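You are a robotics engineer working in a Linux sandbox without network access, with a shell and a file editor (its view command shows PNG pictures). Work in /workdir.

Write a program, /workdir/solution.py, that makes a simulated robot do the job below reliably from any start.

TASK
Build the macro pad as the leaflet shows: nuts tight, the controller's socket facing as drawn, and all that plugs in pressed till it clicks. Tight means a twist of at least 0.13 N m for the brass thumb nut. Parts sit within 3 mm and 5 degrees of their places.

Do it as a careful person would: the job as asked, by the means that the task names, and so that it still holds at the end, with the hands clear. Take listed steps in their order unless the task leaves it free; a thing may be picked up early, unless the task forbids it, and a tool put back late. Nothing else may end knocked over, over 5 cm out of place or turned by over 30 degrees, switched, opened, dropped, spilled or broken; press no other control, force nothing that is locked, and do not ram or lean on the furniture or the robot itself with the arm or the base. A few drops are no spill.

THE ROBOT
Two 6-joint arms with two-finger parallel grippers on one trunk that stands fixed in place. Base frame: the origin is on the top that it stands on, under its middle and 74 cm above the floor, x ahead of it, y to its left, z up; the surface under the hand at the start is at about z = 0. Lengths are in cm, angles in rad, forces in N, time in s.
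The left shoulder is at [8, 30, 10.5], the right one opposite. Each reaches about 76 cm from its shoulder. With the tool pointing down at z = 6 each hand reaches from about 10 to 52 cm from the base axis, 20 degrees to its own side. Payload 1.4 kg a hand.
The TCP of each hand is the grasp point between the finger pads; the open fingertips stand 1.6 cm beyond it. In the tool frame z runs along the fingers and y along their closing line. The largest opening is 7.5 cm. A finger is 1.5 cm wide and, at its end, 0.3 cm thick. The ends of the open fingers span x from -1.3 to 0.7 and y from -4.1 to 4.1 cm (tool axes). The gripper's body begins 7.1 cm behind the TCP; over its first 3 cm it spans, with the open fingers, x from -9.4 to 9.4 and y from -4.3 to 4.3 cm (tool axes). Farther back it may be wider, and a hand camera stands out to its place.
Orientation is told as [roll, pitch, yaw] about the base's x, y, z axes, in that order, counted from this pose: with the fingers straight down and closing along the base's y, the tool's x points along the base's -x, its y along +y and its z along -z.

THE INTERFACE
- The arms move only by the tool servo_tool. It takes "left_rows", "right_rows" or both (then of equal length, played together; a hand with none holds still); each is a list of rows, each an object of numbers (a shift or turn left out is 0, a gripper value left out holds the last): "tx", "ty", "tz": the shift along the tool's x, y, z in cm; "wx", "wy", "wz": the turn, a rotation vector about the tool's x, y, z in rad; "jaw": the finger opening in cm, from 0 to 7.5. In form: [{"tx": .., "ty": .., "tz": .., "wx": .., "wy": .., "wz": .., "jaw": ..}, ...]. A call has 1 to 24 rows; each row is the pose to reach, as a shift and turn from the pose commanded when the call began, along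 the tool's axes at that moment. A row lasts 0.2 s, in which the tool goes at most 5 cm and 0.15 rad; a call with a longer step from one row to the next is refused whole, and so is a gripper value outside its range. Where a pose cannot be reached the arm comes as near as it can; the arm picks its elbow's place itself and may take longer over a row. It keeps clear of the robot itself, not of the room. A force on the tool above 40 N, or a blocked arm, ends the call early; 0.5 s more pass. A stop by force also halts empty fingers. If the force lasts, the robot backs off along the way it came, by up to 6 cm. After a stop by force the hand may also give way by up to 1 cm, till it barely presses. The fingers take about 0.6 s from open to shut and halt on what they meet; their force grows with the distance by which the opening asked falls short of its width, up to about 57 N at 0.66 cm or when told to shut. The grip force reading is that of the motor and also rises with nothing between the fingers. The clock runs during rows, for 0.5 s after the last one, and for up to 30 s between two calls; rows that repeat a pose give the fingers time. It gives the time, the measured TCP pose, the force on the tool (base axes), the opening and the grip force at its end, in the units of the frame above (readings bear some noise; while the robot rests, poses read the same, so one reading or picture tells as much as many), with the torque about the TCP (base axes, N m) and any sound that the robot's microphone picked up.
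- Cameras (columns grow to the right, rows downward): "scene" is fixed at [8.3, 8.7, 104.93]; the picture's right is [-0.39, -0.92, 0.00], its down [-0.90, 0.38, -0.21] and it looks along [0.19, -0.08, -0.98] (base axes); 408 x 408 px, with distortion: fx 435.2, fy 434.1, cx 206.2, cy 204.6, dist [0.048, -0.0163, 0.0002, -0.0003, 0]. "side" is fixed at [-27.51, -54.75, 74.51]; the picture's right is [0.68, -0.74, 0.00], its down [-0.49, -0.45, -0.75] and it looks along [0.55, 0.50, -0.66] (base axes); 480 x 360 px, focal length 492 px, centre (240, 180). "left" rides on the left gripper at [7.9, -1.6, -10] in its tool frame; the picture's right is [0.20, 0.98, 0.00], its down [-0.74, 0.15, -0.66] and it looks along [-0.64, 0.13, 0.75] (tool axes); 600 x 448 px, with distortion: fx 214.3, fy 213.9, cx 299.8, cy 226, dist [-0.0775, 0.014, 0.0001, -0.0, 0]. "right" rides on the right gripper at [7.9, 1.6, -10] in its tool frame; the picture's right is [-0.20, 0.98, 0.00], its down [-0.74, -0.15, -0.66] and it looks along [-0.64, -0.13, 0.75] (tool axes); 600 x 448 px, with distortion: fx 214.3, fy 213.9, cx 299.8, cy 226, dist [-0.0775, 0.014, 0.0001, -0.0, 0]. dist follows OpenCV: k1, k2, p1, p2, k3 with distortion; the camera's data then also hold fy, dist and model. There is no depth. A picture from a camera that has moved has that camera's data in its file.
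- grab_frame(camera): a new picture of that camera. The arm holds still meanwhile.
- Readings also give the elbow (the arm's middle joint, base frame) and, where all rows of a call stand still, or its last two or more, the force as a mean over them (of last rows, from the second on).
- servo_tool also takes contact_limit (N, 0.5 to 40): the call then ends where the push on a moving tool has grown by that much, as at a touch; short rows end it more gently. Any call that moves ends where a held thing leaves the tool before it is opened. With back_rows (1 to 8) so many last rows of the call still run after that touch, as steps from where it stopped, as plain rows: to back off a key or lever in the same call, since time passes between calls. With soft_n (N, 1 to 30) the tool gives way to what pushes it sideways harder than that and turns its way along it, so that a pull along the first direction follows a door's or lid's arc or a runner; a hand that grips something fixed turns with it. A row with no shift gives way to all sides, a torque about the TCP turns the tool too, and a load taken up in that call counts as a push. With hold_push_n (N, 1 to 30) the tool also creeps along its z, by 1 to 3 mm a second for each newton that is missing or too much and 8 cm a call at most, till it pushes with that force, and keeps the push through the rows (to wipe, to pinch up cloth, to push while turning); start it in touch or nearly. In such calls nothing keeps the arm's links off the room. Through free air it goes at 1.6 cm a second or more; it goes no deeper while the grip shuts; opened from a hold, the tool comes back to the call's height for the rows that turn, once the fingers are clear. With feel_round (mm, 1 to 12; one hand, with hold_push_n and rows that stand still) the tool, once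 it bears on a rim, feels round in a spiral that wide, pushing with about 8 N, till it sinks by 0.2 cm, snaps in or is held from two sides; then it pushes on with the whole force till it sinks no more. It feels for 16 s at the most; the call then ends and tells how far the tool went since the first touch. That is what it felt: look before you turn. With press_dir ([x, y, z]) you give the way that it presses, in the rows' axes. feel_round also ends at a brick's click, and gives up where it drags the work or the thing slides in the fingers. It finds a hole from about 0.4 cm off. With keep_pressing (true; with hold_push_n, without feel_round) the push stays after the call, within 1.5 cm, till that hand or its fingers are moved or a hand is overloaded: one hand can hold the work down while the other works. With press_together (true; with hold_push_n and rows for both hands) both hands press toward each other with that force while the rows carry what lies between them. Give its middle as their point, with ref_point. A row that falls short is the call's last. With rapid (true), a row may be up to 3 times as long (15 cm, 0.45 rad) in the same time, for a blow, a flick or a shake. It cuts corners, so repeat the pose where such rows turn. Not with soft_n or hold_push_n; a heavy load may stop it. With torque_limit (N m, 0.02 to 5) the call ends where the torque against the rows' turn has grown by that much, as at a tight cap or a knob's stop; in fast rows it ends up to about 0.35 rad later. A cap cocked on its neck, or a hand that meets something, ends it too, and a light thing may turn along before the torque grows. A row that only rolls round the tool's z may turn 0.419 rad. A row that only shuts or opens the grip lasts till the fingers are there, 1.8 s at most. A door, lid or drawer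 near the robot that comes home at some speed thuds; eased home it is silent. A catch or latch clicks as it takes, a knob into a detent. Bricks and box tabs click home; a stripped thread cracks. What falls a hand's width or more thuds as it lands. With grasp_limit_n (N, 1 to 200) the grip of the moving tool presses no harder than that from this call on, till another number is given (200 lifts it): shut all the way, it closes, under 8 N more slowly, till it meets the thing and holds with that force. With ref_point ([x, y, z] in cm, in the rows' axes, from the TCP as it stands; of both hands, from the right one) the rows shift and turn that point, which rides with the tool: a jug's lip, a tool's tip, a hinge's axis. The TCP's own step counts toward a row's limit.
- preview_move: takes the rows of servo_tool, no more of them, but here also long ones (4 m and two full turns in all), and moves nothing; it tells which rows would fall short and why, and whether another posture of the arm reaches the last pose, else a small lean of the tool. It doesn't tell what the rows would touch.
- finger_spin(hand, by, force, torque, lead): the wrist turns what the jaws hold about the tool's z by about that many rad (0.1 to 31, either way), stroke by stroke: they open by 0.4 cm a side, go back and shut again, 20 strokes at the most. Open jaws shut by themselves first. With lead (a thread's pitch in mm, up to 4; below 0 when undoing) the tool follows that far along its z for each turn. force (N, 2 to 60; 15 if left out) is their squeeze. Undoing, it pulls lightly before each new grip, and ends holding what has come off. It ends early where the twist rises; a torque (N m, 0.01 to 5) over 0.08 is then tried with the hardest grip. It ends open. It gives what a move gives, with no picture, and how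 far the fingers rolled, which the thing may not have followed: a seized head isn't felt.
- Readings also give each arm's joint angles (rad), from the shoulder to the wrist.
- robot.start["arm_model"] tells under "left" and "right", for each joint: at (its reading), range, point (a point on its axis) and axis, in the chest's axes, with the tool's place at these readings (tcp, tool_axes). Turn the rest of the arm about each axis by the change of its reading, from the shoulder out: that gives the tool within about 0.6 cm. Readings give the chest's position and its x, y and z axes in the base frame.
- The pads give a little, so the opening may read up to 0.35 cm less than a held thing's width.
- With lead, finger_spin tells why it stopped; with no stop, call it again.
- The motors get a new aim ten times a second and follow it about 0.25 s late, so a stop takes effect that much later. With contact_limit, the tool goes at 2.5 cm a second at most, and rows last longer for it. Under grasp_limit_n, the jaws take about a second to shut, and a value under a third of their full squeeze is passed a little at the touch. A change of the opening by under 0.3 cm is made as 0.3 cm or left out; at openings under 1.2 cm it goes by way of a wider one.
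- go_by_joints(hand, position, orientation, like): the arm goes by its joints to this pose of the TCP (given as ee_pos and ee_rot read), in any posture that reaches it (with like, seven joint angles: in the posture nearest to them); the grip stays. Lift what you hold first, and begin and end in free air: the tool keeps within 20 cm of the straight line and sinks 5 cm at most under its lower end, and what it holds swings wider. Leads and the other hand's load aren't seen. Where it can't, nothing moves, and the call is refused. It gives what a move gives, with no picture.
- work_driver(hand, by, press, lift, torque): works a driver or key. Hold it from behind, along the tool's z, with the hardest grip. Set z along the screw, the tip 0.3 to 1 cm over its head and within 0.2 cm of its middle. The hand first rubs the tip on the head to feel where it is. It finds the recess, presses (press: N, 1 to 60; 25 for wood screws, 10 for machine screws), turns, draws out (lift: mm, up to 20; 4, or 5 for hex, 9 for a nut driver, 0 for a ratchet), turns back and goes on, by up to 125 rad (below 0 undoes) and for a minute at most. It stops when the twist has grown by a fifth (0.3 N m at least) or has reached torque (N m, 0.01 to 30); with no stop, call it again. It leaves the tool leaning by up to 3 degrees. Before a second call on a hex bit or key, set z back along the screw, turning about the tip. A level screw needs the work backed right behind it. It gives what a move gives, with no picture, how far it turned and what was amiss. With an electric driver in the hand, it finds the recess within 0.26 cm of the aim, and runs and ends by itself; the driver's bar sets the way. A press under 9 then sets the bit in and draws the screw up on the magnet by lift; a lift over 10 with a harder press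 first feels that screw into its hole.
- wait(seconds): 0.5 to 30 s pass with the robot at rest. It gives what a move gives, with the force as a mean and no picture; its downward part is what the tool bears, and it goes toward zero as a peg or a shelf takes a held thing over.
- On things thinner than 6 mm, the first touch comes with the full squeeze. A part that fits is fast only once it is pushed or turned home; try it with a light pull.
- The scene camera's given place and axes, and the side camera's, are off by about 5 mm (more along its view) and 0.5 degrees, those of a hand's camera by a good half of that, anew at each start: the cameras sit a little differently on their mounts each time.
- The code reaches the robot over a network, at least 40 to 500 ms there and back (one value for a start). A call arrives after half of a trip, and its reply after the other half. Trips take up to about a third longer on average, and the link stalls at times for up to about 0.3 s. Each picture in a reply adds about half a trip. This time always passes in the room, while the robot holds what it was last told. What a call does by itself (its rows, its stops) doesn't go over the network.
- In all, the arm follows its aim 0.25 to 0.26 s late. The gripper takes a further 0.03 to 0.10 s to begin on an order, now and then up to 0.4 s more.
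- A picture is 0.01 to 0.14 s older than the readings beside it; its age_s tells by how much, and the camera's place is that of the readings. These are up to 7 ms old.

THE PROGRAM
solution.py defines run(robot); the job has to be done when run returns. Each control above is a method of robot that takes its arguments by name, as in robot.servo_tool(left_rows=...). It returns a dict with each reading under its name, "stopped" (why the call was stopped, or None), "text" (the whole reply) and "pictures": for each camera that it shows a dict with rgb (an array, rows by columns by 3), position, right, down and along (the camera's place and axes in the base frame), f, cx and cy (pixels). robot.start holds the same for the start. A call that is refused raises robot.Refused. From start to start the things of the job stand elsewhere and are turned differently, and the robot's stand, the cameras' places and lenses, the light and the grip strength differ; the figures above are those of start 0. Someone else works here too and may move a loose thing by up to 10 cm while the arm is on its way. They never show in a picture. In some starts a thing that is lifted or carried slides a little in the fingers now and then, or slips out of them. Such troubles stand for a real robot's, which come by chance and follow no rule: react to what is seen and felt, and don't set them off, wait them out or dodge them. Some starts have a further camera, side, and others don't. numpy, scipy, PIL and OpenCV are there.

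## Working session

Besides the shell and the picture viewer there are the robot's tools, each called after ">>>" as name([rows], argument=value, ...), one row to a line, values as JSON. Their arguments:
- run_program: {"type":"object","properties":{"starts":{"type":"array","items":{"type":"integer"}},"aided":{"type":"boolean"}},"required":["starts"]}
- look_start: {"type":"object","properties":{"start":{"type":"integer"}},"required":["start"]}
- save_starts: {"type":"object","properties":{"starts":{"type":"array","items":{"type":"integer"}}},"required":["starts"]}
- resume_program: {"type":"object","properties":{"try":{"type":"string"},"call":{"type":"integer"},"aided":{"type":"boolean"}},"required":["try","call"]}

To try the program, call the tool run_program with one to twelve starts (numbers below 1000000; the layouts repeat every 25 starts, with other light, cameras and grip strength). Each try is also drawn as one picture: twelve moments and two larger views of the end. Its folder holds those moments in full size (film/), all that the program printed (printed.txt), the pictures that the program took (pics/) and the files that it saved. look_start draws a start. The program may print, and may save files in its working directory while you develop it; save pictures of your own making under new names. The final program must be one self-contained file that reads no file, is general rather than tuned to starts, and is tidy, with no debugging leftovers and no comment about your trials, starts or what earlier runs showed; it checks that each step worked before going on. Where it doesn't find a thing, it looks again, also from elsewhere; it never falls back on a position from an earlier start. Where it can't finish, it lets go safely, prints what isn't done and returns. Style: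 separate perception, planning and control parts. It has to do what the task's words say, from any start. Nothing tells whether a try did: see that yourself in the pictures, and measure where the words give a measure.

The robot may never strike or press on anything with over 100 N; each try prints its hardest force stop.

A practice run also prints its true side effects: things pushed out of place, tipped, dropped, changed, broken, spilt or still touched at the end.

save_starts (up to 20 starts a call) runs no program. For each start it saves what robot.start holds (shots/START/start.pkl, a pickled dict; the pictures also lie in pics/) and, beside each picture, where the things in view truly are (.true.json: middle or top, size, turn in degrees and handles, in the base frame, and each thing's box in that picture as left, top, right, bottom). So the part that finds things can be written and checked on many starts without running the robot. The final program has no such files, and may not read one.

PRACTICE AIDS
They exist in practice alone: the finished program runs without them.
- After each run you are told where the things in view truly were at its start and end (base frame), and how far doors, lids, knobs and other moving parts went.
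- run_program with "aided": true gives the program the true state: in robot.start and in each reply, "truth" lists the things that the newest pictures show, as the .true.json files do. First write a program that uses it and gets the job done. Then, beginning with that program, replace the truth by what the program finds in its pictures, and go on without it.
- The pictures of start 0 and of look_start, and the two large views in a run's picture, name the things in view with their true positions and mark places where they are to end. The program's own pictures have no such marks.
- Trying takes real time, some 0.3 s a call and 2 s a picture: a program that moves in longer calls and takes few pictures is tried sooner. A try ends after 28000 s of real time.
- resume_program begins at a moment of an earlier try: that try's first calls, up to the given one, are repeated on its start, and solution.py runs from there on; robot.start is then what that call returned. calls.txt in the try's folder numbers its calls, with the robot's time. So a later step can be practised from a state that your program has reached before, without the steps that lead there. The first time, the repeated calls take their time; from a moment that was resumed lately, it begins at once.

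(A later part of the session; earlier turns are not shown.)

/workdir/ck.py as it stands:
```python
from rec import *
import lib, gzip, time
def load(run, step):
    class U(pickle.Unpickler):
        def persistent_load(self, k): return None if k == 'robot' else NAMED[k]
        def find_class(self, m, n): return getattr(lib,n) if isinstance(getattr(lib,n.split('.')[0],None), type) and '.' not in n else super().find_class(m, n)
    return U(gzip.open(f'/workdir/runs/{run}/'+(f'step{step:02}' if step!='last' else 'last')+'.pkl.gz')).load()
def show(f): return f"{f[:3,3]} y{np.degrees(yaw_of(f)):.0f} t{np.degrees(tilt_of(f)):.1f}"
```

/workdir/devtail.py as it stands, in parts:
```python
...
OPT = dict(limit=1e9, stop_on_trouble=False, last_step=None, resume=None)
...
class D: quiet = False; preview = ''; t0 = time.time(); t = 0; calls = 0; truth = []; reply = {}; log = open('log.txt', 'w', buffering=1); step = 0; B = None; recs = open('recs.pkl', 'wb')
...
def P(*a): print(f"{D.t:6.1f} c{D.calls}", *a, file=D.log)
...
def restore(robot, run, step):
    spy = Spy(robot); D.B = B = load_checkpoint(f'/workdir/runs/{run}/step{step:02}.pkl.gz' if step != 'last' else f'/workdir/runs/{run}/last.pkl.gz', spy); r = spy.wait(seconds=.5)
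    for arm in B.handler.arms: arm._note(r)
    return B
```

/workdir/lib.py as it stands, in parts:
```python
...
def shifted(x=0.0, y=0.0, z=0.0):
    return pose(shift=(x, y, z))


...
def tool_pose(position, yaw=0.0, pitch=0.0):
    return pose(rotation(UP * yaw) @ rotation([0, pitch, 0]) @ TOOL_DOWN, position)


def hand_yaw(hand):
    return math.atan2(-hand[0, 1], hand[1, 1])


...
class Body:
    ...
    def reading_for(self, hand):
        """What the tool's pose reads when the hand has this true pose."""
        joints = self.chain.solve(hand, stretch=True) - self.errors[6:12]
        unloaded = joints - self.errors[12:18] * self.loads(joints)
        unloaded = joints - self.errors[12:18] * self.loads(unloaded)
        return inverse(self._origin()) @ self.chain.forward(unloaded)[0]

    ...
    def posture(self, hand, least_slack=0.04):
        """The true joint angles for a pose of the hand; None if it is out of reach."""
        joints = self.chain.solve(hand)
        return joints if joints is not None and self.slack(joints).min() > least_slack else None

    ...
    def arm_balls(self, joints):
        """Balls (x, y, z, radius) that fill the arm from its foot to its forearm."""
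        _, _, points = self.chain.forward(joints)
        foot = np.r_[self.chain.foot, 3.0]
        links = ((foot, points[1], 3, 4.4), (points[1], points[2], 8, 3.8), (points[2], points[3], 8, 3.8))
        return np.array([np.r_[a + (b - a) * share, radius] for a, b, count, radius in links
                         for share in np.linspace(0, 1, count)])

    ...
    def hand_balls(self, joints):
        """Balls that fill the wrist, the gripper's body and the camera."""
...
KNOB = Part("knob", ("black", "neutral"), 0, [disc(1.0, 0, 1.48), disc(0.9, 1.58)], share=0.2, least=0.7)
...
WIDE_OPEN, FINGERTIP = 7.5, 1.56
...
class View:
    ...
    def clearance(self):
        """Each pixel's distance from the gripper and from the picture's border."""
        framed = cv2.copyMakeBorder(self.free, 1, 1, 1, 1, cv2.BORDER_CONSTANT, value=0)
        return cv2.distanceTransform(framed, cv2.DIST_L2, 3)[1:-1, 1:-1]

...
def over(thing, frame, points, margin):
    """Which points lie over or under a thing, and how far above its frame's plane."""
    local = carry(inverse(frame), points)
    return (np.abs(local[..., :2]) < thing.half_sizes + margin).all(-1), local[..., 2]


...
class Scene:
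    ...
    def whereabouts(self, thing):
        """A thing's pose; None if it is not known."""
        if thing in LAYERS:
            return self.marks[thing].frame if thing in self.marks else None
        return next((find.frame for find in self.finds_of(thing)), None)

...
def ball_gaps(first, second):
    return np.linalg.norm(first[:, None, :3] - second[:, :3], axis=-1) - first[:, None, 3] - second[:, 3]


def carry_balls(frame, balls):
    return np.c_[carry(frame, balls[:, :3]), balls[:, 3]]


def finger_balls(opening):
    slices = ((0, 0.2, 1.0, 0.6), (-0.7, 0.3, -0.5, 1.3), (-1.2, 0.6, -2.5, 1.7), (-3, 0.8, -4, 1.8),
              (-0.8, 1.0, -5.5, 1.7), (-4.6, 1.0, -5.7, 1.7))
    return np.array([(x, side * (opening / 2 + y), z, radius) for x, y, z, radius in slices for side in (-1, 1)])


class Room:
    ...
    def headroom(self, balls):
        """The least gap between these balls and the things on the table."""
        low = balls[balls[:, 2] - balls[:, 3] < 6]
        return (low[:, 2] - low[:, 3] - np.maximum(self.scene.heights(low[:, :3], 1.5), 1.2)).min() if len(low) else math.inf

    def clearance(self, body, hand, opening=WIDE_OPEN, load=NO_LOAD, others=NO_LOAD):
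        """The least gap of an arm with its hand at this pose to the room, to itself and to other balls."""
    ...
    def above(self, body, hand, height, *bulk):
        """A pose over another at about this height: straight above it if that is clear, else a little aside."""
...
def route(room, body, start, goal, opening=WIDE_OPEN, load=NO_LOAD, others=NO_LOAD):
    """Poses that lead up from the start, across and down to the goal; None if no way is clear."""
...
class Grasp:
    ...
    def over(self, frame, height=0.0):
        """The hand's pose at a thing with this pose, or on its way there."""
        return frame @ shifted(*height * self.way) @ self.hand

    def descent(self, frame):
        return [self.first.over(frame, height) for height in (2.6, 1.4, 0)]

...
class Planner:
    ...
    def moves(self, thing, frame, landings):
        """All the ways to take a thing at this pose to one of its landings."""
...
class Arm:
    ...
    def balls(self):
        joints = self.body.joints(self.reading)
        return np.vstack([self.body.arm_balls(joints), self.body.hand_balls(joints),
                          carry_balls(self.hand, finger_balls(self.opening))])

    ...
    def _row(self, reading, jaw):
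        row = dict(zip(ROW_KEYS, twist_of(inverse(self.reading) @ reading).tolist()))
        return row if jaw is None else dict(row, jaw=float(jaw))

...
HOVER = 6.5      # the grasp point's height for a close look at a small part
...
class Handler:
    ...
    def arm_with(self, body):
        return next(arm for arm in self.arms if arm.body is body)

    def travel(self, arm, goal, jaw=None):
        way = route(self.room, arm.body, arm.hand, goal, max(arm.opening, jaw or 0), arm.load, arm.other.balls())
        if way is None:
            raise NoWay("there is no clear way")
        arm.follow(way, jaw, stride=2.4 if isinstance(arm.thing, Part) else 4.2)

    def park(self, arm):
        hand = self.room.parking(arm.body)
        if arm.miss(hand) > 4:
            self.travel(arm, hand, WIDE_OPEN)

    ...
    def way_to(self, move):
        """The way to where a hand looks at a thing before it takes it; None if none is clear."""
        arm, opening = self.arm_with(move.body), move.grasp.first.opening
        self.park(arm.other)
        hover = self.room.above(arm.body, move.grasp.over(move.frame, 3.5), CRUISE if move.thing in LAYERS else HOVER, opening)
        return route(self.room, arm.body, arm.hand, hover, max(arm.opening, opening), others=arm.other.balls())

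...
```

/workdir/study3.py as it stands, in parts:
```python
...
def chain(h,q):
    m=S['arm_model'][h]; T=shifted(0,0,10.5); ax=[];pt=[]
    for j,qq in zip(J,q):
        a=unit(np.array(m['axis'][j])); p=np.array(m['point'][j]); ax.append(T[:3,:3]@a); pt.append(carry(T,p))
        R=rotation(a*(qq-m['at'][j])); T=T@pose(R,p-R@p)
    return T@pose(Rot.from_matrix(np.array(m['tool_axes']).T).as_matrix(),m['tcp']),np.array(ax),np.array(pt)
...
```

```bash
cd /workdir && cat src/20_kinematics.py; sed -n 135,160p src/50_room.py
```

```text
# ================================================================ arm model

JOINTS = [0, 1, 3, 4, 5, 6]      # the third of the seven readings is a dummy


def angle_about(axis, start, end):
    start, end = start - axis * (axis @ start), end - axis * (axis @ end)
    return math.atan2(axis @ cross(start, end), start @ end)


class Chain:
    """Forward and inverse kinematics of one arm as its motors tell them."""

    def __init__(self, model, chest):
        self.rest = np.array(model["at"])[JOINTS]
        self.limits = np.array(model["range"])[JOINTS]
        self.axes = unit(np.array(model["axis"])[JOINTS])
        self.points = np.array(model["point"])[JOINTS] + chest
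        axes = Rotation.from_matrix(np.array(model["tool_axes"]).T).as_matrix()
        self.tool = pose(axes, np.array(model["tcp"]) + chest)
        self.wrist = self.points[5] + self.axes[5] * (self.axes[5] @ (self.points[4] - self.points[5]))
        self.foot = self.points[0][:2]

    def forward(self, joints):
        """The tool's pose, and each joint's axis and a point on it."""
        frame, axes, points = np.eye(4), [], []
        for axis, point, angle in zip(self.axes, self.points, joints - self.rest):
            axes.append(frame[:3, :3] @ axis)
            points.append(carry(frame, point))
            turn = rotation(axis * angle)
            frame = frame @ pose(turn, point - turn @ point)
        return frame @ self.tool, np.array(axes), np.array(points)

    def solve(self, target, stretch=False):
        """The elbow-up joint angles for a tool pose, limits aside; if it is too far, None or a stretched arm."""
        swing, hinge, _, _, nod, roll = self.axes
        base, shoulder, elbow, knuckle = self.points[:4]
        motion = target @ inverse(self.tool)
        wrist = carry(motion, self.wrist)
        q1 = angle_about(swing, self.wrist - base, wrist - base)
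        back = rotation(-q1 * swing)
        wrist, turn = base + back @ (wrist - base), back @ motion[:3, :3]
        side = hinge @ cross(nod, roll)
        q5 = (math.asin(np.clip(hinge @ turn @ roll, -1, 1)) - math.asin(hinge @ roll)) * np.sign(side)
        pitch = angle_about(hinge, rotation(q5 * nod) @ roll, turn @ roll)
        q6 = angle_about(roll, nod, rotation(-q5 * nod) @ rotation(-pitch * hinge) @ turn @ nod)
        span = wrist + rotation(pitch * hinge) @ (knuckle - self.wrist) - shoulder
        upper, fore = elbow - shoulder, knuckle - elbow
        cosine = (span @ span - upper @ upper - fore @ fore) / (2 * norm(upper) * norm(fore))
        if abs(cosine) > 1 and not stretch:
            return None
        q3 = math.acos(np.clip(cosine, -1, 1)) - angle_about(hinge, upper, fore)
        q2 = angle_about(hinge, upper + rotation(q3 * hinge) @ fore, span)
        joints = self.rest + [q1, q2, q3, pitch - q2 - q3, q5, q6]
        joints[[0, 5]] = wrapped(joints[[0, 5]])
        return joints

    def slack(self, joints):
        """How far each joint is from the nearer end of its range."""
        return np.minimum(joints - self.limits[:, 0], self.limits[:, 1] - joints)


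class Body:
    """Where a hand and its camera truly are: the motors' readings with the errors found in pictures.

    The errors are, six numbers each: the readings' origin, the joints' zeros, the joints' sag and
    the camera's mount.
    """

    SPREAD = np.r_[[1.5] * 3, [0.02] * 3, [0.02] * 3, 0.06, 0.04, 0.05, [0.005] * 6, [0.05] * 3, [0.005] * 3]
    MASSES = (1.0, 1.0, 0.5, 0.9)     # upper arm, forearm, wrist, hand (kg, roughly)
    FOOT_PLATE = (3.6, 10.0)          # half sizes

    def __init__(self, side, start):
        self.side = side
        self.chain = Chain(start["arm_model"][side], np.array(start["chest position"]))
        picture = start["pictures"][side]
        axes = Rotation.from_matrix(np.c_[picture["right"], picture["down"], picture["along"]])
        self.mount = inverse(read_pose(start, side)) @ pose(axes.as_matrix(), picture["position"])
        self.errors = np.zeros(len(self.SPREAD))

    def loads(self, joints):
        """The weight's torque on each joint (N m)."""
        tool, axes, points = self.chain.forward(joints)
        middles = [(points[1] + points[2]) / 2, (points[2] + points[3]) / 2, points[4], carry(tool, [-3, 0, -10])]
        torques = np.zeros(6)
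        for last, middle, mass in zip((1, 2, 4, 5), middles, self.MASSES):
            torques[:last + 1] += (np.cross(middle - points, -UP * mass * 0.098) * axes).sum(1)[:last + 1]
        return torques

    def _origin(self):
        foot = shifted(*self.chain.foot)
        return foot @ twisted(self.errors[:6]) @ inverse(foot)

    def camera_in_hand(self):
        return twisted(self.errors[18:]) @ self.mount

    def joints(self, reading):
        """The true joint angles at a reading of the tool's pose."""
        joints = self.chain.solve(self._origin() @ reading, stretch=True)
        return joints + self.errors[6:12] + self.errors[12:18] * self.loads(joints)

    def hand(self, reading):
        """The hand's true pose at a reading of the tool's pose."""
        return self.chain.forward(self.joints(reading))[0]

    def reading_for(self, hand):
        """What the tool's pose reads when the hand has this true pose."""
        joints = self.chain.solve(hand, stretch=True) - self.errors[6:12]
        unloaded = joints - self.errors[12:18] * self.loads(joints)
        unloaded = joints - self.errors[12:18] * self.loads(unloaded)
        return inverse(self._origin()) @ self.chain.forward(unloaded)[0]

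    def slack(self, joints):
        """How far each joint is from the nearer end of its range, truly or by its reading."""
        true, read = self.chain.slack(joints), joints - self.errors[6:12]
        if true.min() < 0.35:
            read = read - self.errors[12:18] * self.loads(joints)
        return np.minimum(true, self.chain.slack(read))

    def posture(self, hand, least_slack=0.04):
        """The true joint angles for a pose of the hand; None if it is out of reach."""
        joints = self.chain.solve(hand)
        return joints if joints is not None and self.slack(joints).min() > least_slack else None

    def leaning(self, hand, most=0.9):
        """The pose with the fingers leant outward as little as is needed to reach it with ease; None if that won't do."""
        outward, best, ease = unit(hand[:2, 3] - self.chain.foot), None, 0.02
        for lean in np.arange(0, most + 0.01, 0.05):
            leant = pose(rotation(lean * np.array([outward[1], -outward[0], 0])) @ hand[:3, :3], hand[:3, 3])
            joints = self.chain.solve(leant)
            slack = -1.0 if joints is None else self.slack(joints).min()
            if slack > 0.06:
                return leant
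            if slack > ease + 0.005:
                best, ease = leant, slack
        return best

    def arm_balls(self, joints):
        """Balls (x, y, z, radius) that fill the arm from its foot to its forearm."""
        _, _, points = self.chain.forward(joints)
        foot = np.r_[self.chain.foot, 3.0]
        links = ((foot, points[1], 3, 4.4), (points[1], points[2], 8, 3.8), (points[2], points[3], 8, 3.8))
        return np.array([np.r_[a + (b - a) * share, radius] for a, b, count, radius in links
                         for share in np.linspace(0, 1, count)])

    def foot_gap(self, points):
        """How far these points are from the plate on which the arm is mounted."""
        return np.linalg.norm(np.maximum(np.abs(points[..., :2] - self.chain.foot) - self.FOOT_PLATE, 0), axis=-1)

    def hand_balls(self, joints):
        """Balls that fill the wrist, the gripper's body and the camera."""
        tool, _, points = self.chain.forward(joints)
        lens, motor = self.mount[:3, 3], points[4] + 2.0 * unit(points[4] - carry(tool, [-4.4, 0, -16.6]))
        local = [(x, y, -8.7, 2.0) for x in (-7.6, -4.4, -1.2) for y in (-3, 0, 3)] + [(-4.4, 0, z, 3.6) for z in (-12, -16)]
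        local += [(*(lens + [0.3, 0, -0.8]), 2.0), (4, lens[1], -12.5, 1.6), (1, lens[1], -14, 1.6)]
        local = np.array(local, float)
        local[:, :3] = carry(tool, local[:, :3])
        return np.vstack([local, np.r_[points[4], 4.2], np.r_[motor, 3.6], np.r_[points[3], 4.2], np.r_[(points[3] + points[4]) / 2, 4.2]])

    def error_twists(self, reading):
        """How each error moves the camera: one column each, a shift at the origin and a turn."""
        joints = self.joints(reading)
        tool, axes, points = self.chain.forward(joints)
        hinges = np.vstack([np.cross(points, axes).T, axes.T])
        return np.hstack([adjoint(shifted(*self.chain.foot)), hinges, hinges * self.loads(joints), adjoint(tool)])


def read_pose(reply, side):
    turn = Rotation.from_euler("xyz", reply[side + "_ee_rot"]).as_matrix()
    return pose(turn @ TOOL_DOWN, reply[side + "_ee_pos"])


                break
    return min(ways, key=lambda way: way[0], default=(0, None))[1]


class Survey:
    """Chooses the places to look from, so that the table is seen twice and from many postures."""

    GOOD = 4.5      # pixels per cm
    LEAST_GAIN = {"left": 4, "right": 14}      # cells

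    def __init__(self, room, lens, variant, near=None):
        self.room, self.lens, self.variant, self.grid = room, lens, variant, Grid(2.0)
        self.points = self.grid.points(0.5)
        x, y = self.grid.x, self.grid.y
        wanted = (x > 1) & (x < 54) & (y < min(28, room.scene.kit_end)) if near is None else np.hypot(x - near[0, 3], y - near[1, 3]) < 13
        wanted &= np.hypot(x, y) > 7
        self.wanted = {"left": wanted & (y > -6), "right": wanted & (y < 8)}
        self.seen = np.zeros(self.grid.shape)
        self.candidates, self.rolls = {}, {"left": [], "right": []}

    def concerns(self, body):
        return self.wanted[body.side].sum() > 20

    def _cover(self, camera, clear):
        pixels = self.lens.project(carry(inverse(camera), self.points))
        steep = camera[2, 3] / np.linalg.norm(self.points - camera[:3, 3], axis=-1)
```

```bash
cd /workdir && cat mkexp.sh; cat tmp/exp5.py | head -50; grep -n "def restore" -A16 *.py | grep -v "^lib" | head -30; grep -n "permits False" runs/046_start4/log.txt | head -2 | cut -c1-500
```

```text
#!/bin/bash
# ./mkexp.sh < code  (code defines run(robot), with all of prog's names)
cd /workdir; ./build.sh || exit 1; d=/workdir/snap/$(date +%H%M%S); mkdir -p $d
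(cat lib.py devtail.py; cat) > $d/prog.py
echo "import sys; sys.path.insert(0,'$d')
from prog import run" > solution.py; rm -f tmp/stop; cd tmp; python3 -c "import sys; sys.path.insert(0,'..'); import solution"
def run(robot):
  spy = Spy(robot); start = int(os.getcwd().split('start')[-1].split('/')[0]); OPT['limit'] = 600
  try:
    D.B = B = Builder(spy); H = B.handler; H.survey(); S = B.scene
    near = [p for p in PARTS if S.whereabouts(p) is not None and min(norm(S.whereabouts(p)[:2, 3] - a.body.chain.foot) for a in H.arms) < 9.5]
    out = []
    for part in near[:2]:
        f = S.whereabouts(part); arm = min(H.arms, key=lambda a: norm(f[:2, 3] - a.body.chain.foot)); body = arm.body
        away = f[:2, 3] - body.chain.foot; P('PART', part.name, show(f), 'foot', body.chain.foot, 'dist', norm(away), 'bearing', np.degrees(math.atan2(away[1], away[0])))
        H.park(arm.other); br = math.atan2(away[1], away[0])
        H.travel(arm, tool_pose([*(body.chain.foot + 18 * unit(away)), 9], br), 3.0)
        for rel in np.radians(np.arange(-180, 180, 20)):
            line = []
            for pitch in (0, .2, .4, .55, .7, .85):
                best = None
                for s in (1, -1):
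                    h = tool_pose(f[:3, 3] + [0, 0, 0.3 + .55 * pitch], br + rel, s * pitch) @ shifted(z=-FINGERTIP)
                    r = norm((h @ shifted(z=-10))[:2, 3] - body.chain.foot)
                    if best is None or r > best[0]: best = r, h, s
                _, h, s = best; j = body.posture(h, 0.015)
                if j is None: line.append('    --    '); continue
                mv = np.vstack([body.hand_balls(j)[:-2], carry_balls(h, finger_balls(3.0))]); gap = ball_gaps(mv, body.arm_balls(j)[:10]).min()
                if gap < -3.0: line.append(f'{gap:5.1f} ... '); continue
                hs = [shifted(*6 * unit(away), 4) @ h, h @ shifted(z=-2.6), h @ shifted(z=-1.3), h]
                t = robot.preview_move(**{arm.side + '_rows': [arm._row(body.reading_for(x), 3.0) for x in hs]})['text']
                rows = t.split('fall short: row ')[1].split(' (')[0].replace(', ', '') if 'fall short' in t else 'ok'
                line.append(f"{gap:5.1f} {rows[-3:]:3}{'B' if 'body' in t else ' '}"); out.append((part.name, rel, s * pitch, gap, t, h, j, H.room.headroom(body.hand_balls(j))))
            P(f'{np.degrees(rel):5.0f} {s:2}', *line)
    pickle.dump((out, [a.body for a in H.arms][0].errors), open('prev.pkl', 'wb'))
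  except BaseException: P('EXCEPTION', traceback.format_exc()[-600:])
  finally: P('end real', time.time() - D.t0)
devtail.py:175:def restore(robot, run, step):
devtail.py-176-    spy = Spy(robot); D.B = B = load_checkpoint(f'/workdir/runs/{run}/step{step:02}.pkl.gz' if step != 'last' else f'/workdir/runs/{run}/last.pkl.gz', spy); r = spy.wait(seconds=.5)
devtail.py-177-    for arm in B.handler.arms: arm._note(r)
devtail.py-178-    return B
--
harness.py:12:def restore(robot,path):
harness.py-13-    data=pickle.load(open(path,'rb')); S,bodies=data[:2]
harness.py-14-    r=robot.wait(seconds=.5)
harness.py-15-    B=Builder.__new__(Builder); B.arms=[]
harness.py-16-    for b in bodies:
harness.py-17-        a=Arm.__new__(Arm); a.robot=robot; a.side=b.side; a.body=b; a.table_colour=S.views[-1].table; a.load=NO_LOAD; a._note(r); B.arms.append(a)
harness.py-18-    B.right,B.left=B.arms; B.right.other,B.left.other=B.left,B.right
harness.py-19-    B.scene=S; B.room=Room(S); B.lens=S.views[0].lens
harness.py-20-    return (B,)+tuple(data[2:])
harness.py-21-def save(B,path,*more):
harness.py-22-    for v in B.scene.views: v.forget()
harness.py-23-    pickle.dump((B.scene,[a.body for a in B.arms])+more,open(path,'wb'))
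harness.py-24-BYNAME={p.name:p for p in LAYERS}
harness.py-25-def rekey(S): S.marks={BYNAME[p.name]:m for p,m in S.marks.items()}
harness.py-26-TOP=sum(p.thickness for p in LAYERS)
harness.py-27-def locate(v,part,guess,spread=(.5,.5,.03,.005,.005,.2),reaches=(8,5,3,2,2)):
harness.py-28-    f,_,_,a,b=fit_rims([v],part,guess,spread,reaches); return f,a,b
7:  61.6 c35   permits False right cost 1.8 yaw -90 lean [ 0.   -0.42] right hand would fall short: row 13, 14, 15, 16, 17 (row 13: the arm would meet the robot's body; short by 1.2 cm and 4.485 rad; no clear posture reac
8:  61.6 c36   permits False right cost 2.2 yaw -90 lean [ 0.   -0.61] right hand would fall short: row 13, 14, 15, 16, 17 (row 13: the arm would meet the robot's body; short by 1.1 cm and 4.259 rad; no clear posture reac
```

```bash
cd /workdir && grep -A19 PART runs/043_start4/log.txt | cut -c12-110 | head -22; python3 - <<'E'
from ck import *
B=load('046_start4',1); H=B.handler; S=B.scene; Pl=B.planner
f=S.whereabouts(KNOB); print(show(f))
for m in sorted(Pl.moves(KNOB,f,any_landing),key=lambda m:m.cost)[:3]:
    arm=H.arm_with(m.body); op=m.grasp.first.opening
    hover=H.room.above(arm.body,m.grasp.over(f,3.5),HOVER,op)
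    way=route(H.room,arm.body,arm.hand,hover,7.5,others=arm.other.balls())
    print(m.cost,np.degrees(m.grasp.yaw),m.grasp.way,len(way))
    for h in way[-5:]+m.grasp.descent(f): print('  ',h[:3,3],np.degrees(hand_yaw(h)).round(),h[:3,2],round(H.room.clearance(arm.body,h,7.5),2),round(H.room.clearance(arm.body,h,op),2),arm.body.posture(h,0))
E
```

```text
Traceback (most recent call last):
  File "<stdin>", line 2, in <module>
  File "/workdir/ck.py", line 7, in load
    return U(gzip.open(f'/workdir/runs/{run}/'+(f'step{step:02}' if step!='last' else 'last')+'.pkl.gz')).load()
           ~~~~~~~~~~~~~~~~~~~~~~~~~~~~~~~~~~~~~~~~~~~~~~~~~~~~~~~~~~~~~~~~~~~~~~~~~~~~~~~~~~~~~~~~~~~~~~~~~~~^^
AttributeError: 'Handler' object has no attribute '<lambda>'
```

```bash
cd /workdir && sed -n 1,60p devtail.py | cut -c1-260; ls runs/043_start4; grep -c . runs/043_start4/*.txt
```

```text
# ------------------------------------------------ development wrappers (not part of the final program)
import pickle, time, traceback, os, json, gzip, copy
np.set_printoptions(suppress=True, linewidth=200, precision=2, floatmode='maxprec')
OPT = dict(limit=1e9, stop_on_trouble=False, last_step=None, resume=None)
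#OPTIONS
class D: quiet = False; preview = ''; t0 = time.time(); t = 0; calls = 0; truth = []; reply = {}; log = open('log.txt', 'w', buffering=1); step = 0; B = None; recs = open('recs.pkl', 'wb')
class Enough(BaseException): pass
def P(*a): print(f"{D.t:6.1f} c{D.calls}", *a, file=D.log)
def deg(t): return t * [1, 1, 1, 57.3, 57.3, 57.3]
def show(f): return f"{f[:3,3]} y{np.degrees(yaw_of(f)):.0f} t{np.degrees(tilt_of(f)):.1f}"
TN = {'base': 'macro pad base', 'circuit board': 'green circuit board', 'spacer': 'white spacer', 'switch plate': 'macro pad switch plate', 'top frame': 'orange top frame', 'controller': 'blue controller board'}
def true_of(thing, near):
    n = TN.get(thing.name, thing.name.replace(' switch', ' key switch'))
    c = [t for t in D.truth if n in t['name']]
    if not c: return 'true ?'
    t = min(c, key=lambda t: norm(np.array(t['centre']) - near[:3, 3]))
    mid = (thing.corners[:, 2].min() * (thing in LAYERS) + max(thing.relief(np.zeros(3), 20), 1.5 * ('switch' in thing.name and thing not in LAYERS), 1.2 * (thing is CONTROLLER))) / 2
    d = np.array(t['centre']) - carry(near, [0, 0, mid])
    return f"true-bel {d} dy{wrapped(t['yaw'] - np.degrees(yaw_of(near)), 360 / (thing.turns or 3600)):.0f} tilt{t['tilt']}"
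NAMED = {t.name: t for t in LAYERS + PARTS}
NAMED.update({f'{p.name}#{i}': t for p in PARTS for i, t in enumerate(p.toppled)}); KEYS = {t: k for k, t in NAMED.items()}
class Pk(pickle.Pickler):
    def persistent_id(self, o):
        if isinstance(o, (Plate, Part)): return KEYS[o]
        if isinstance(o, Spy): return 'robot'
    def reducer_override(self, o):
        if isinstance(o, View):
            d = {k: v for k, v in vars(o).items() if k not in ('rgb', 'tones', 'clearance')}
            if 'raw' in d and all(o is not v for v in D.B.scene.views[-1:]): d['ground'] = o.ground; d.pop('raw'); d.pop('free')
            return View.__new__, (View,), d
        return NotImplemented
def checkpoint(name):
    with gzip.open(name + '.pkl.gz', 'wb', 1) as f: Pk(f).dump(D.B)
def load_checkpoint(path, robot):
    class U(pickle.Unpickler):
        def persistent_load(self, k): return robot if k == 'robot' else NAMED[k]
        def find_class(self, m, n): return globals()[n] if n.split('.')[0] in globals() and isinstance(globals().get(n), type) else super().find_class(m, n)
    return U(gzip.open(path)).load()
class Spy:
    def __init__(s, r): s.r, s.start, s.Refused = r, r.start, r.Refused
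    def __getattr__(s, name):
        def call(**k):
            if time.time() - D.t0 > OPT['limit'] or os.path.exists('/workdir/tmp/stop'): raise Enough()
            r = getattr(s.r, name)(**k); D.calls += 1; D.t = r.get('t', D.t); D.truth = r.get('truth') or D.truth
            if name == 'preview_move':
                D.preview = r['text'][:150]
                if 'every row' not in r['text'] and not D.quiet: P('   preview', r['text'])
            elif name != 'grab_frame':
                D.reply = r; x = [l for l in r['text'].split('\n') if l and not l.startswith(('left_', 'right_', 'left joints', 'right joints', 'chest', 't:', 'stops so far'))]
                if x: P('   !', x)
            return r
        return call
def wrap(owner, name):
    def deco(f):
        old = owner[name] if isinstance(owner, dict) else getattr(owner, name)
        new = lambda *a, **k: f(old, *a, **k)
        owner.__setitem__(name, new) if isinstance(owner, dict) else setattr(owner, name, new)
    return deco
G = globals()
calls.txt
film
film.png
log.txt
pics
printed.txt
recs.pkl
solution.py
runs/043_start4/calls.txt:166
runs/043_start4/log.txt:17
runs/043_start4/printed.txt:0
```

```bash
cd /workdir && sed -i 's/        new = lambda \*a, \*\*k: f(old, \*a, \*\*k)/        new = lambda *a, **k: f(old, *a, **k); new.__name__ = name/' devtail.py && echo "setattr(lib.Handler,'<lambda>',lib.Handler.permits)" >> ck.py && echo "setattr(Handler,'<lambda>',Handler.permits)" >> devtail.py && cut -c1-150 runs/043_start4/log.txt | tail -12; python3 - <<'E'
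from ck import *
B=load('046_start4',1); H=B.handler; S=B.scene; Pl=B.planner
f=S.whereabouts(KNOB); print(show(f))
for m in sorted(Pl.moves(KNOB,f,any_landing),key=lambda m:m.cost)[:2]:
    arm=H.arm_with(m.body); op=m.grasp.first.opening
    hover=H.room.above(arm.body,m.grasp.over(f,3.5),HOVER,op)
    way=route(H.room,arm.body,arm.hand,hover,7.5,others=arm.other.balls())
    print(m.cost,np.degrees(m.grasp.yaw),m.grasp.way,len(way))
    for h in way[-5:]+m.grasp.descent(f): print('  ',h[:3,3],np.degrees(hand_yaw(h)).round(),h[:3,2],round(H.room.clearance(arm.body,h,7.5),2),round(H.room.clearance(arm.body,h,op),2),arm.body.posture(h,0))
E
```

```text
   0.0 c0 -22 2: 3.1B 2: 1.9B 2: 0.9B    .       .       .    1: 1.1? 1: 2.1? 1: 3.0? 1: 3.7? 1: 3.7?
   0.0 c0 -24 2: 3.2B 2: 2.2B 2: 1.0B    .       .       .    1: 0.9? 1: 1.7? 1: 2.4? 1: 2.8? 1: 3.1?
   0.0 c0 -26 2: 3.7B 2: 2.6B 2: 1.5B    .       .       .    1: 0.7? 1: 1.5? 1: 1.8? 1: 2.0? 1: 2.2?
   0.0 c0 -28 2: 3.8B 2: 2.6B 2: 1.6B 2: 0.7B 3: 3.9B 3: 2.6B 1: 0.5? 1: 1.2? 1: 1.3? 1: 1.2? 1: 1.4?
   0.0 c0 -30 2: 6.0B 2: 5.0B 2: 4.3B 2: 3.2B 2: 2.2B 2: 1.2B 1: 0.5? 1: 1.0? 1: 1.1? 1: 0.8? 1: 0.6?
   0.0 c0 -32 2: 6.6B 2: 5.6B 2: 4.8B 2: 3.8B 2: 2.8B 2: 1.8B 1: 0.5? 1: 1.1? 1: 1.2? 1: 1.0? 1: 0.9?
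   0.0 c0 -34 2: 5.9B 2: 4.9B 2: 4.1B 2: 3.1B 2: 2.2B 2: 1.0B 1: 0.6? 1: 1.4? 1: 1.6? 1: 1.9? 1: 2.0?
   0.0 c0 -36 2: 4.9B 2: 4.1B 2: 3.1B 2: 2.1B 2: 1.0B 3: 3.7B 1: 0.7? 1: 1.7? 1: 2.1? 1: 2.6? 1: 2.9?
   0.0 c0 -38 2: 2.5B 2: 1.5B 2: 0.7B 3: 4.0B 3: 2.7B 3: 0.6B    .    1: 1.9? 1: 2.7? 1: 3.4? 1: 3.5?
   0.0 c0 -40 2: 3.7B 2: 2.5B 2: 1.5B    .       .       .    1: 1.0? 1: 2.3? 1: 3.3? 1: 4.2? 1: 4.4?
   0.0 c0 -42 2: 3.6B 2: 2.5B 2: 1.4B    .       .       .    1: 1.0? 1: 3.0? 1: 4.0? 1: 5.0? 1: 5.7?
   0.0 c0 -44 2: 2.5B 2: 1.4B    .       .       .       .    1: 1.2? 1: 3.5? 1: 4.6? 1: 5.8? 1: 6.8?
[ 11.55 -35.26   0.  ] y-4 t0.0
1.7640000000000002 -90.0 [ 0.   -0.42  1.  ] 27
   [ 11.77 -40.02   8.94] -71.0 [-0.12  0.35 -0.93] 1.82 1.82 [-1.14 -0.06  2.17  1.42  1.53  0.09]
   [ 11.02 -39.76   8.83] -79.0 [-0.08  0.37 -0.93] 1.87 1.87 [-1.23 -0.08  2.19  1.42  1.52  0.13]
   [ 10.31 -39.46   8.71] -86.0 [-0.03  0.38 -0.92] 1.93 1.93 [-1.32 -0.11  2.22  1.42  1.5   0.17]
   [  9.65 -39.11   8.6 ] -94.0 [ 0.03  0.39 -0.92] 2.0 2.0 [-1.42 -0.13  2.25  1.41  1.49  0.2 ]
   [ 11.41 -37.34   6.5 ] -94.0 [ 0.03  0.39 -0.92] 0.97 1.94 [-1.31 -0.16  2.36  1.32  1.45  0.3 ]
   [ 11.44 -36.96   4.56] -94.0 [ 0.03  0.39 -0.92] 1.25 1.98 [-1.31 -0.13  2.42  1.23  1.44  0.31]
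   [ 11.47 -36.45   3.36] -94.0 [ 0.03  0.39 -0.92] 1.04 1.85 [-1.3  -0.13  2.47  1.17  1.44  0.32]
   [ 11.51 -35.86   1.96] -94.0 [ 0.03  0.39 -0.92] 0.8 1.53 [-1.28 -0.11  2.53  1.11  1.44  0.33]
2.2326964245497587 -90.0 [ 0.   -0.61  1.  ] 27
   [ 13.41 -38.87   8.94] -71.0 [-0.1   0.41 -0.91] 2.35 2.35 [-1.08 -0.03  2.16  1.43  1.47  0.13]
   [ 12.7  -38.69   8.83] -78.0 [-0.07  0.46 -0.88] 2.58 2.58 [-1.16 -0.01  2.18  1.45  1.45  0.17]
   [ 12.01 -38.47   8.71] -86.0 [-0.01  0.48 -0.88] 2.09 2.6 [-1.26 -0.03  2.21  1.44  1.43  0.2 ]
   [ 11.36 -38.21   8.6 ] -94.0 [ 0.06  0.49 -0.87] 1.31 2.15 [-1.36 -0.05  2.24  1.44  1.41  0.22]
   [ 11.36 -38.21   6.5 ] -94.0 [ 0.03  0.52 -0.85] 1.66 2.55 [-1.35  0.03  2.28  1.36  1.42  0.24]
   [ 11.39 -37.66   4.53] -94.0 [ 0.03  0.52 -0.85] 1.77 2.18 [-1.35  0.05  2.35  1.27  1.42  0.25]
   [ 11.44 -36.93   3.33] -94.0 [ 0.03  0.52 -0.85] 1.35 1.87 [-1.34  0.06  2.4   1.21  1.42  0.26]
   [ 11.5  -36.07   1.93] -94.0 [ 0.03  0.52 -0.85] 0.85 1.75 [-1.32  0.07  2.46  1.14  1.41  0.27]
```

```bash
cd /workdir && cat > tmp/exp6.py <<'E'
def run(robot):
  OPT['limit'] = 600
  try:
    B = restore(robot, '046_start4', 1); H = B.handler; S = B.scene; Pl = B.planner
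    f = S.whereabouts(KNOB); arm = H.right; body = arm.body
    ms = sorted(Pl.moves(KNOB, f, any_landing), key=lambda m: m.cost)
    P(show(arm.hand), np.degrees(hand_yaw(arm.hand)), len(ms))
    m = ms[0]; way = H.way_to(m); P(len(way)); w2 = way[::-math.ceil(len(way) / 16) or 1][::-1]; P(len(w2))
    rows = [arm._row(body.reading_for(h), None) for h in w2 + m.grasp.descent(f)]
    P([round(r['wz'], 2) for r in rows]); P(robot.preview_move(right_rows=rows)['text'])
    H.travel(arm, tool_pose([16, -46, 9], -1.2), 7.5)
    for m in ms[:16]:
        way = H.way_to(m); way = way[::-math.ceil(len(way) / 16) or 1][::-1]; out = []
        for jaw in (None, m.grasp.opening):
            t = robot.preview_move(right_rows=[arm._row(body.reading_for(h), jaw) for h in way + m.grasp.descent(f)])['text']
            out.append(t.split('fall short: ')[1][:95] if 'fall short' in t else 'ok')
        P(round(m.cost, 1), round(np.degrees(m.grasp.yaw)), m.grasp.way[:2], len(way), out)
  except BaseException: P('EXCEPTION', traceback.format_exc()[-900:])
  finally: P('end real', time.time() - D.t0)
E
./mkexp.sh < tmp/exp6.py; sed -n 30,38p runs/046_start4/calls.txt | cut -c1-100
```

```text
30 53.7 s servo_tool
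31 53.8 s grab_frame
32 59.2 s servo_tool
33 61.6 s servo_tool
34 61.8 s grab_frame
35 73.2 s preview_move
36 73.3 s preview_move
37 73.4 s preview_move
38 73.6 s preview_move
```

>>> resume_program(try="046_start4", call=34, aided=true)

```text
start 4: the program ran to its end; ended at 72 s after 35 calls; force stops 0; side effects: none; picture: runs/047_start4/film.png
truly, at the start (base frame, cm): macro pad base middle [24.2, -38.0, 1.6], turned -90.0 degrees; cork sheet middle [38.3, -38.7, 1.3], turned -87.0 degrees; green circuit board middle [26.6, -66.8, 2.3], turned -19.0 degrees; white spacer middle [39.6, -61.5, 1.3], turned -90.0 degrees; macro pad switch plate middle [23.9, -14.7, 1.4], turned -87.0 degrees; orange top frame middle [37.2, -15.1, 1.4], turned -80.0 degrees; brass thumb nut middle [31.6, -41.9, 0.7], turned -157.0 degrees; brass thumb nut middle [44.9, -15.4, 0.7], turned -163.0 degrees; blue controller board middle [33.2, -54.4, 0.6], turned -173.0 degrees; small display middle [45.6, -55.7, 0.5], turned 35.0 degrees; red key switch middle [17.0, -40.1, 0.8], turned -153.0 degrees; yellow key switch middle [12.0, -56.3, 0.8], turned 144.0 degrees; green key switch middle [13.6, -48.8, 0.8], turned -49.0 degrees; blue key switch middle [31.0, -30.1, 0.8], turned 64.0 degrees; red keycap middle [10.5, -20.4, 0.6], turned 30.0 degrees; green keycap middle [15.9, -5.5, 0.6], turned -137.0 degrees
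truly, at the end (base frame, cm): macro pad base middle [24.2, -38.0, 1.6], turned -90.0 degrees; cork sheet middle [38.3, -38.7, 1.3], turned -87.0 degrees; green circuit board middle [26.6, -66.8, 2.3], turned -19.0 degrees; white spacer middle [39.6, -61.5, 1.3], turned -90.0 degrees; macro pad switch plate middle [23.9, -14.7, 1.4], turned -87.0 degrees; orange top frame middle [37.2, -15.1, 1.4], turned -80.0 degrees; brass thumb nut middle [31.6, -41.9, 0.7], turned -157.0 degrees; brass thumb nut middle [44.9, -15.4, 0.7], turned -163.0 degrees; blue controller board middle [33.2, -54.4, 0.6], turned -173.0 degrees; small display middle [45.6, -55.7, 0.5], turned 35.0 degrees; red key switch middle [17.0, -40.1, 0.8], turned -153.0 degrees; yellow key switch middle [12.0, -56.3, 0.8], turned 144.0 degrees; green key switch middle [13.6, -48.8, 0.8], turned -49.0 degrees; blue key switch middle [31.0, -30.1, 0.8], turned 64.0 degrees; red keycap middle [10.5, -20.4, 0.6], turned 30.0 degrees; green keycap middle [15.9, -5.5, 0.6], turned -137.0 degrees
```

```bash
cd /workdir && cut -c1-420 runs/047*/log.txt
```

```text
  62.9 c1 [ 30.42 -30.29  11.45] y-83 t166.6 96.97517310086215 16
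  62.9 c1 27
  62.9 c1 14
  62.9 c1 [-0.0, 0.26, 0.51, 0.77, 1.02, 1.28, 1.53, 1.78, 2.03, 2.28, 2.53, 2.78, -2.93, -2.8, -2.8, -2.8, -2.8]
  62.9 c1 right hand would fall short: row 13, 14, 15, 16, 17 (row 13: the arm would meet the robot's body; short by 1.2 cm and 4.468 rad; no clear posture reaches the last pose from here)
  68.7 c2 1.8 -90 [ 0.   -0.42] 7 ["row 7, 8, 9, 10 (row 7: the arm would meet the robot's body; short by 1.8 cm and 0.0 rad; no cl", "row 7, 8, 9, 10 (row 7: the arm would meet the robot's body; short by 1.8 cm and 0.0 rad; no cl"]
  68.7 c2 2.2 -90 [ 0.   -0.61] 8 ["row 8, 9, 10, 11 (row 8: the arm would meet the robot's body; short by 1.2 cm and 0.035 rad; no", "row 8, 9, 10, 11 (row 8: the arm would meet the robot's body; short by 1.2 cm and 0.035 rad; no"]
  68.7 c2 2.3 -105 [-0.16 -0.59] 8 ["row 8, 9, 10, 11 (row 8: the arm would meet the robot's body; short by 1.8 cm and 0.035 rad; no", "row 8, 9, 10, 11 (row 8: the arm would meet the robot's body; short by 1.8 cm and 0.035 rad; no"]
  68.7 c2 2.7 -105 [-0.11 -0.41] 8 ["row 8, 9, 10, 11 (row 8: the arm would meet the robot's body; short by 2.4 cm and 0.0 rad; no c", "row 8, 9, 10, 11 (row 8: the arm would meet the robot's body; short by 2.4 cm and 0.0 rad; no c"]
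  68.7 c2 3.0 -75 [ 0.16 -0.59] 8 ["row 8, 9, 10, 11 (row 8: the arm would meet the robot's body; short by 1.2 cm and 0.035 rad; no", "row 8, 9, 10, 11 (row 8: the arm would meet the robot's body; short by 1.2 cm and 0.035 rad; no"]
  68.7 c2 3.0 -75 [ 0.05 -0.2 ] 5 ["row 5, 6, 7, 8 (row 5: the arm would meet the robot's body; short by 1.9 cm and 0.0 rad; no cle", "row 5, 6, 7, 8 (row 5: the arm would meet the robot's body; short by 1.9 cm and 0.0 rad; no cle"]
  68.7 c2 3.1 -90 [ 0.  -0.2] 7 ["row 7, 8, 9, 10 (row 7: the arm would meet the robot's body; short by 2.0 cm and 0.0 rad; no cl", "row 7, 8, 9, 10 (row 7: the arm would meet the robot's body; short by 2.0 cm and 0.0 rad; no cl"]
  68.7 c2 3.3 -75 [ 0.11 -0.41] 7 ["row 7, 8, 9, 10 (row 7: the arm would meet the robot's body; short by 1.2 cm and 0.0 rad; no cl", "row 7, 8, 9, 10 (row 7: the arm would meet the robot's body; short by 1.2 cm and 0.0 rad; no cl"]
  68.7 c2 3.7 -120 [-0.31 -0.53] 10 ["row 10, 11, 12, 13 (row 10: the arm would meet the robot's body; short by 2.0 cm and 0.0 rad; n", "row 10, 11, 12, 13 (row 10: the arm would meet the robot's body; short by 2.0 cm and 0.0 rad; n"]
  68.7 c2 4.2 -60 [ 0.31 -0.53] 7 ["row 7, 8, 9, 10 (row 7: the arm would meet the robot's body; short by 1.2 cm and 0.052 rad; no ", "row 7, 8, 9, 10 (row 7: the arm would meet the robot's body; short by 1.2 cm and 0.052 rad; no "]
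  68.7 c2 4.3 -120 [-0.42 -0.73] 10 ["row 10, 11, 12, 13 (row 10: the arm would meet the robot's body; short by 2.7 cm and 0.14 rad; ", "row 10, 11, 12, 13 (row 10: the arm would meet the robot's body; short by 2.7 cm and 0.14 rad; "]
  68.7 c2 4.4 -105 [-0.22 -0.81] 9 ["row 9, 10, 11, 12 (row 9: the arm would meet the robot's body; short by 1.3 cm and 0.105 rad; n", "row 9, 10, 11, 12 (row 9: the arm would meet the robot's body; short by 1.3 cm and 0.105 rad; n"]
  68.7 c2 4.5 -90 [ 0.   -0.84] 8 ["row 8, 9, 10, 11 (row 8: the arm would meet the robot's body; short by 1.3 cm and 0.122 rad; no", "row 8, 9, 10, 11 (row 8: the arm would meet the robot's body; short by 1.3 cm and 0.122 rad; no"]
  68.7 c2 4.6 -75 [ 0.22 -0.81] 8 ["row 8, 9, 10, 11 (row 8: the arm would meet the robot's body; short by 1.1 cm and 0.122 rad; no", "row 8, 9, 10, 11 (row 8: the arm would meet the robot's body; short by 1.1 cm and 0.122 rad; no"]
  68.7 c2 4.6 -60 [ 0.42 -0.73] 8 ["row 8, 9, 10, 11 (row 8: the arm would meet the robot's body; short by 0.7 cm and 0.07 rad; no ", "row 8, 9, 10, 11 (row 8: the arm would meet the robot's body; short by 0.7 cm and 0.07 rad; no "]
  68.7 c2 5.0 -45 [ 0.6 -0.6] 7 ["row 8, 9, 10 (row 8: the arm would meet the robot's body; short by 1.2 cm and 0.035 rad; no cle", "row 8, 9, 10 (row 8: the arm would meet the robot's body; short by 1.2 cm and 0.035 rad; no cle"]
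  68.7 c2 end real 68.93790531158447
```

```bash
cd /workdir && cat > tmp/exp6.py <<'E'
def run(robot):
  OPT['limit'] = 600
  try:
    B = restore(robot, '046_start4', 1); H = B.handler; S = B.scene; Pl = B.planner
    f = S.whereabouts(KNOB); arm = H.right; body = arm.body; out = []
    H.park(arm.other); H.travel(arm, tool_pose([24, -37, 9], 0), 3.0)
    for yaw in np.radians(np.arange(-75, 91, 15)):
        line = []
        for pitch in (0, .2, .4, .55, .7):
            h = tool_pose(f[:3, 3] + [0, 0, 0.3 + .55 * pitch], yaw, pitch) @ shifted(z=-FINGERTIP)
            j = body.posture(h, 0.015)
            if j is None: line.append('       --       '); continue
            mv = np.vstack([body.hand_balls(j)[:-2], carry_balls(h, finger_balls(2.8))]); gap = ball_gaps(mv, body.arm_balls(j)[:10]).min()
            hs = [shifted(5, -1, 4) @ h, h @ shifted(z=-2.6), h @ shifted(z=-1.3), h]
            t = robot.preview_move(**{arm.side + '_rows': [arm._row(body.reading_for(x), 2.8) for x in hs]})['text']
            rows = t.split('fall short: row ')[1].split(' (')[0].replace(', ', '') + ('B' if 'body' in t else ' ') + t.split('short by ')[1][:3] if 'fall short' in t else 'ok'
            line.append(f"{gap:4.1f} {H.room.headroom(body.hand_balls(j)):3.1f} {rows[-7:]:7}")
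        P(f'{np.degrees(yaw):5.0f}', *line, h[:3, 2])
  except BaseException: P('EXCEPTION', traceback.format_exc()[-900:])
  finally: P('end real', time.time() - D.t0)
E
./mkexp.sh < tmp/exp6.py
```

```text
(no output)
```

>>> resume_program(try="046_start4", call=34)

```text
start 4: the program ran to its end; ended at 71 s after 62 calls; force stops 0; side effects: none; picture: runs/048_start4/film.png
truly, at the start (base frame, cm): macro pad base middle [24.2, -38.0, 1.6], turned -90.0 degrees; cork sheet middle [38.3, -38.7, 1.3], turned -87.0 degrees; green circuit board middle [26.6, -66.8, 2.3], turned -19.0 degrees; white spacer middle [39.6, -61.5, 1.3], turned -90.0 degrees; macro pad switch plate middle [23.9, -14.7, 1.4], turned -87.0 degrees; orange top frame middle [37.2, -15.1, 1.4], turned -80.0 degrees; brass thumb nut middle [31.6, -41.9, 0.7], turned -157.0 degrees; brass thumb nut middle [44.9, -15.4, 0.7], turned -163.0 degrees; blue controller board middle [33.2, -54.4, 0.6], turned -173.0 degrees; small display middle [45.6, -55.7, 0.5], turned 35.0 degrees; red key switch middle [17.0, -40.1, 0.8], turned -153.0 degrees; yellow key switch middle [12.0, -56.3, 0.8], turned 144.0 degrees; green key switch middle [13.6, -48.8, 0.8], turned -49.0 degrees; blue key switch middle [31.0, -30.1, 0.8], turned 64.0 degrees; red keycap middle [10.5, -20.4, 0.6], turned 30.0 degrees; green keycap middle [15.9, -5.5, 0.6], turned -137.0 degrees
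truly, at the end (base frame, cm): macro pad base middle [24.2, -38.0, 1.6], turned -90.0 degrees; cork sheet middle [38.3, -38.7, 1.3], turned -87.0 degrees; green circuit board middle [26.6, -66.8, 2.3], turned -19.0 degrees; white spacer middle [39.6, -61.5, 1.3], turned -90.0 degrees; macro pad switch plate middle [23.9, -14.7, 1.4], turned -87.0 degrees; orange top frame middle [37.2, -15.1, 1.4], turned -80.0 degrees; brass thumb nut middle [31.6, -41.9, 0.7], turned -157.0 degrees; brass thumb nut middle [44.9, -15.4, 0.7], turned -163.0 degrees; blue controller board middle [33.2, -54.4, 0.6], turned -173.0 degrees; small display middle [45.6, -55.7, 0.5], turned 35.0 degrees; red key switch middle [17.0, -40.1, 0.8], turned -153.0 degrees; yellow key switch middle [12.0, -56.3, 0.8], turned 144.0 degrees; green key switch middle [13.6, -48.8, 0.8], turned -49.0 degrees; blue key switch middle [31.0, -30.1, 0.8], turned 64.0 degrees; red keycap middle [10.5, -20.4, 0.6], turned 30.0 degrees; green keycap middle [15.9, -5.5, 0.6], turned -137.0 degrees
```

```bash
cd /workdir && cut -c10-420 runs/048*/log.txt
```

```text
   -75 -0.6 inf 234B2.5 -0.1 inf 234B0.9  0.2 3.8 234B0.8  0.8 2.2 234B0.6  1.2 0.4 234B0.5 [-0.17  0.62 -0.76]
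   -60 -1.6 inf 234B1.4 -1.8 inf 234B0.6 -0.9 3.8 34B1.2   0.0 2.2 34B0.9   0.6 0.4 34B0.8  [-0.32  0.56 -0.76]
   -45 -3.5 inf 234B4.4 -3.4 inf 234B2.9 -1.9 3.8 234B1.0 -0.7 2.2 34B0.4   0.1 0.4 ok      [-0.46  0.46 -0.76]
   -30 -4.7 inf 234B2.4 -4.8 inf 234B4.6 -2.7 3.8 234B2.0 -1.2 2.2 34B1.5  -0.4 0.4 4B0.4   [-0.56  0.32 -0.76]
   -15 -3.4 inf 234B2.3 -4.1 inf 234B4.8 -2.8 3.8 234B2.2 -1.5 2.2 234B0.5 -0.8 0.4 4B0.8   [-0.62  0.17 -0.76]
     0 -1.4 inf 234B1.8 -2.5 inf 234B4.3 -2.4 3.8 234B2.0 -1.5 2.2 234B0.7 -1.0 0.4 4B1.2   [-0.64  0.   -0.76]
    15 -2.1 inf 234B4.2 -0.9 inf 234B3.6 -1.5 3.8 234B2.2 -1.3 2.2 234B1.0 -1.1 -1.6 34B1.2  [-0.62 -0.17 -0.76]
    30 -2.9 inf 234B3.7 -1.5 inf 234B2.3 -0.5 3.8 234B1.5 -0.9 2.2 234B1.1 -1.0 0.1 234B0.4 [-0.56 -0.32 -0.76]
    45 -3.4 inf 234B3.8 -2.6 inf 234B2.8 -1.2 3.8 234B1.8 -0.3 2.2 234B0.7 -0.9 -1.6 234B0.7 [-0.46 -0.46 -0.76]
    60 -3.6 inf 234B3.6 -3.5 inf 234B3.1 -2.6 3.8 234B2.6 -1.6 2.2 234B2.2 -0.8 0.1 234B1.4 [-0.32 -0.56 -0.76]
    75 -4.6 inf 234B4.3 -3.9 inf 234B4.0 -3.8 3.8 234B3.6 -3.1 2.2 234B3.4 -2.0 0.4 234B3.2 [-0.17 -0.62 -0.76]
    90 -5.6 inf 234B5.4 -5.2 inf 234B5.4 -4.2 3.8 234B5.3 -4.1 2.2 234B5.2 -3.7 0.4 234B5.0 [-0.   -0.64 -0.76]
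 end real 23.719832181930542
```

```bash
cd /workdir && cat > tmp/exp6.py <<'E'
def run(robot):
  OPT['limit'] = 600
  try:
    B = restore(robot, '046_start4', 1); H = B.handler; S = B.scene; Pl = B.planner
    f = S.whereabouts(KNOB); arm = H.right; body = arm.body; out = []
    H.park(arm.other); H.travel(arm, tool_pose([20, -41, 9], -0.7, 0.5), 3.0)
    def ask(hs):
        t = robot.preview_move(**{arm.side + '_rows': [arm._row(body.reading_for(x), 2.8) for x in hs]})['text']
        return (t.split('fall short: row ')[1].split(' (')[0].replace(', ', '') + ('B' if 'body' in t else 'r') + t.split('short by ')[1][:3] if 'fall short' in t else 'ok')[-7:].ljust(7)
    for yaw in np.radians(np.arange(-60, 1, 7.5)):
        line = []
        for pitch in (.62, .7, .78, .86):
            h = tool_pose(f[:3, 3] + [0, 0, 0.3 + .55 * pitch], yaw, pitch) @ shifted(z=-FINGERTIP)
            j = body.posture(h, 0.015)
            if j is None: line.append('       --       '); continue
            mv = np.vstack([body.hand_balls(j)[:-2], carry_balls(h, finger_balls(2.8))]); gap = ball_gaps(mv, body.arm_balls(j)[:10]).min()
            line.append(f"{gap:4.1f} {H.room.headroom(body.hand_balls(j)):4.1f} " + ask([shifted(5, -1, 4) @ h, h @ shifted(z=-3.4), h @ shifted(z=-1.7), h]) + ask([shifted(5, -2, 3) @ h, shifted(3, -1, 1.5) @ h, shifted(1.5, -0.5, .7) @ h, h]) + '|')
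        P(f'{np.degrees(yaw):5.0f}', *line)
    P(body.chain.limits.tolist(), body.errors[6:12], j)
  except BaseException: P('EXCEPTION', traceback.format_exc()[-900:])
  finally: P('end real', time.time() - D.t0)
E
./mkexp.sh < tmp/exp6.py
```

```text
(no output)
```

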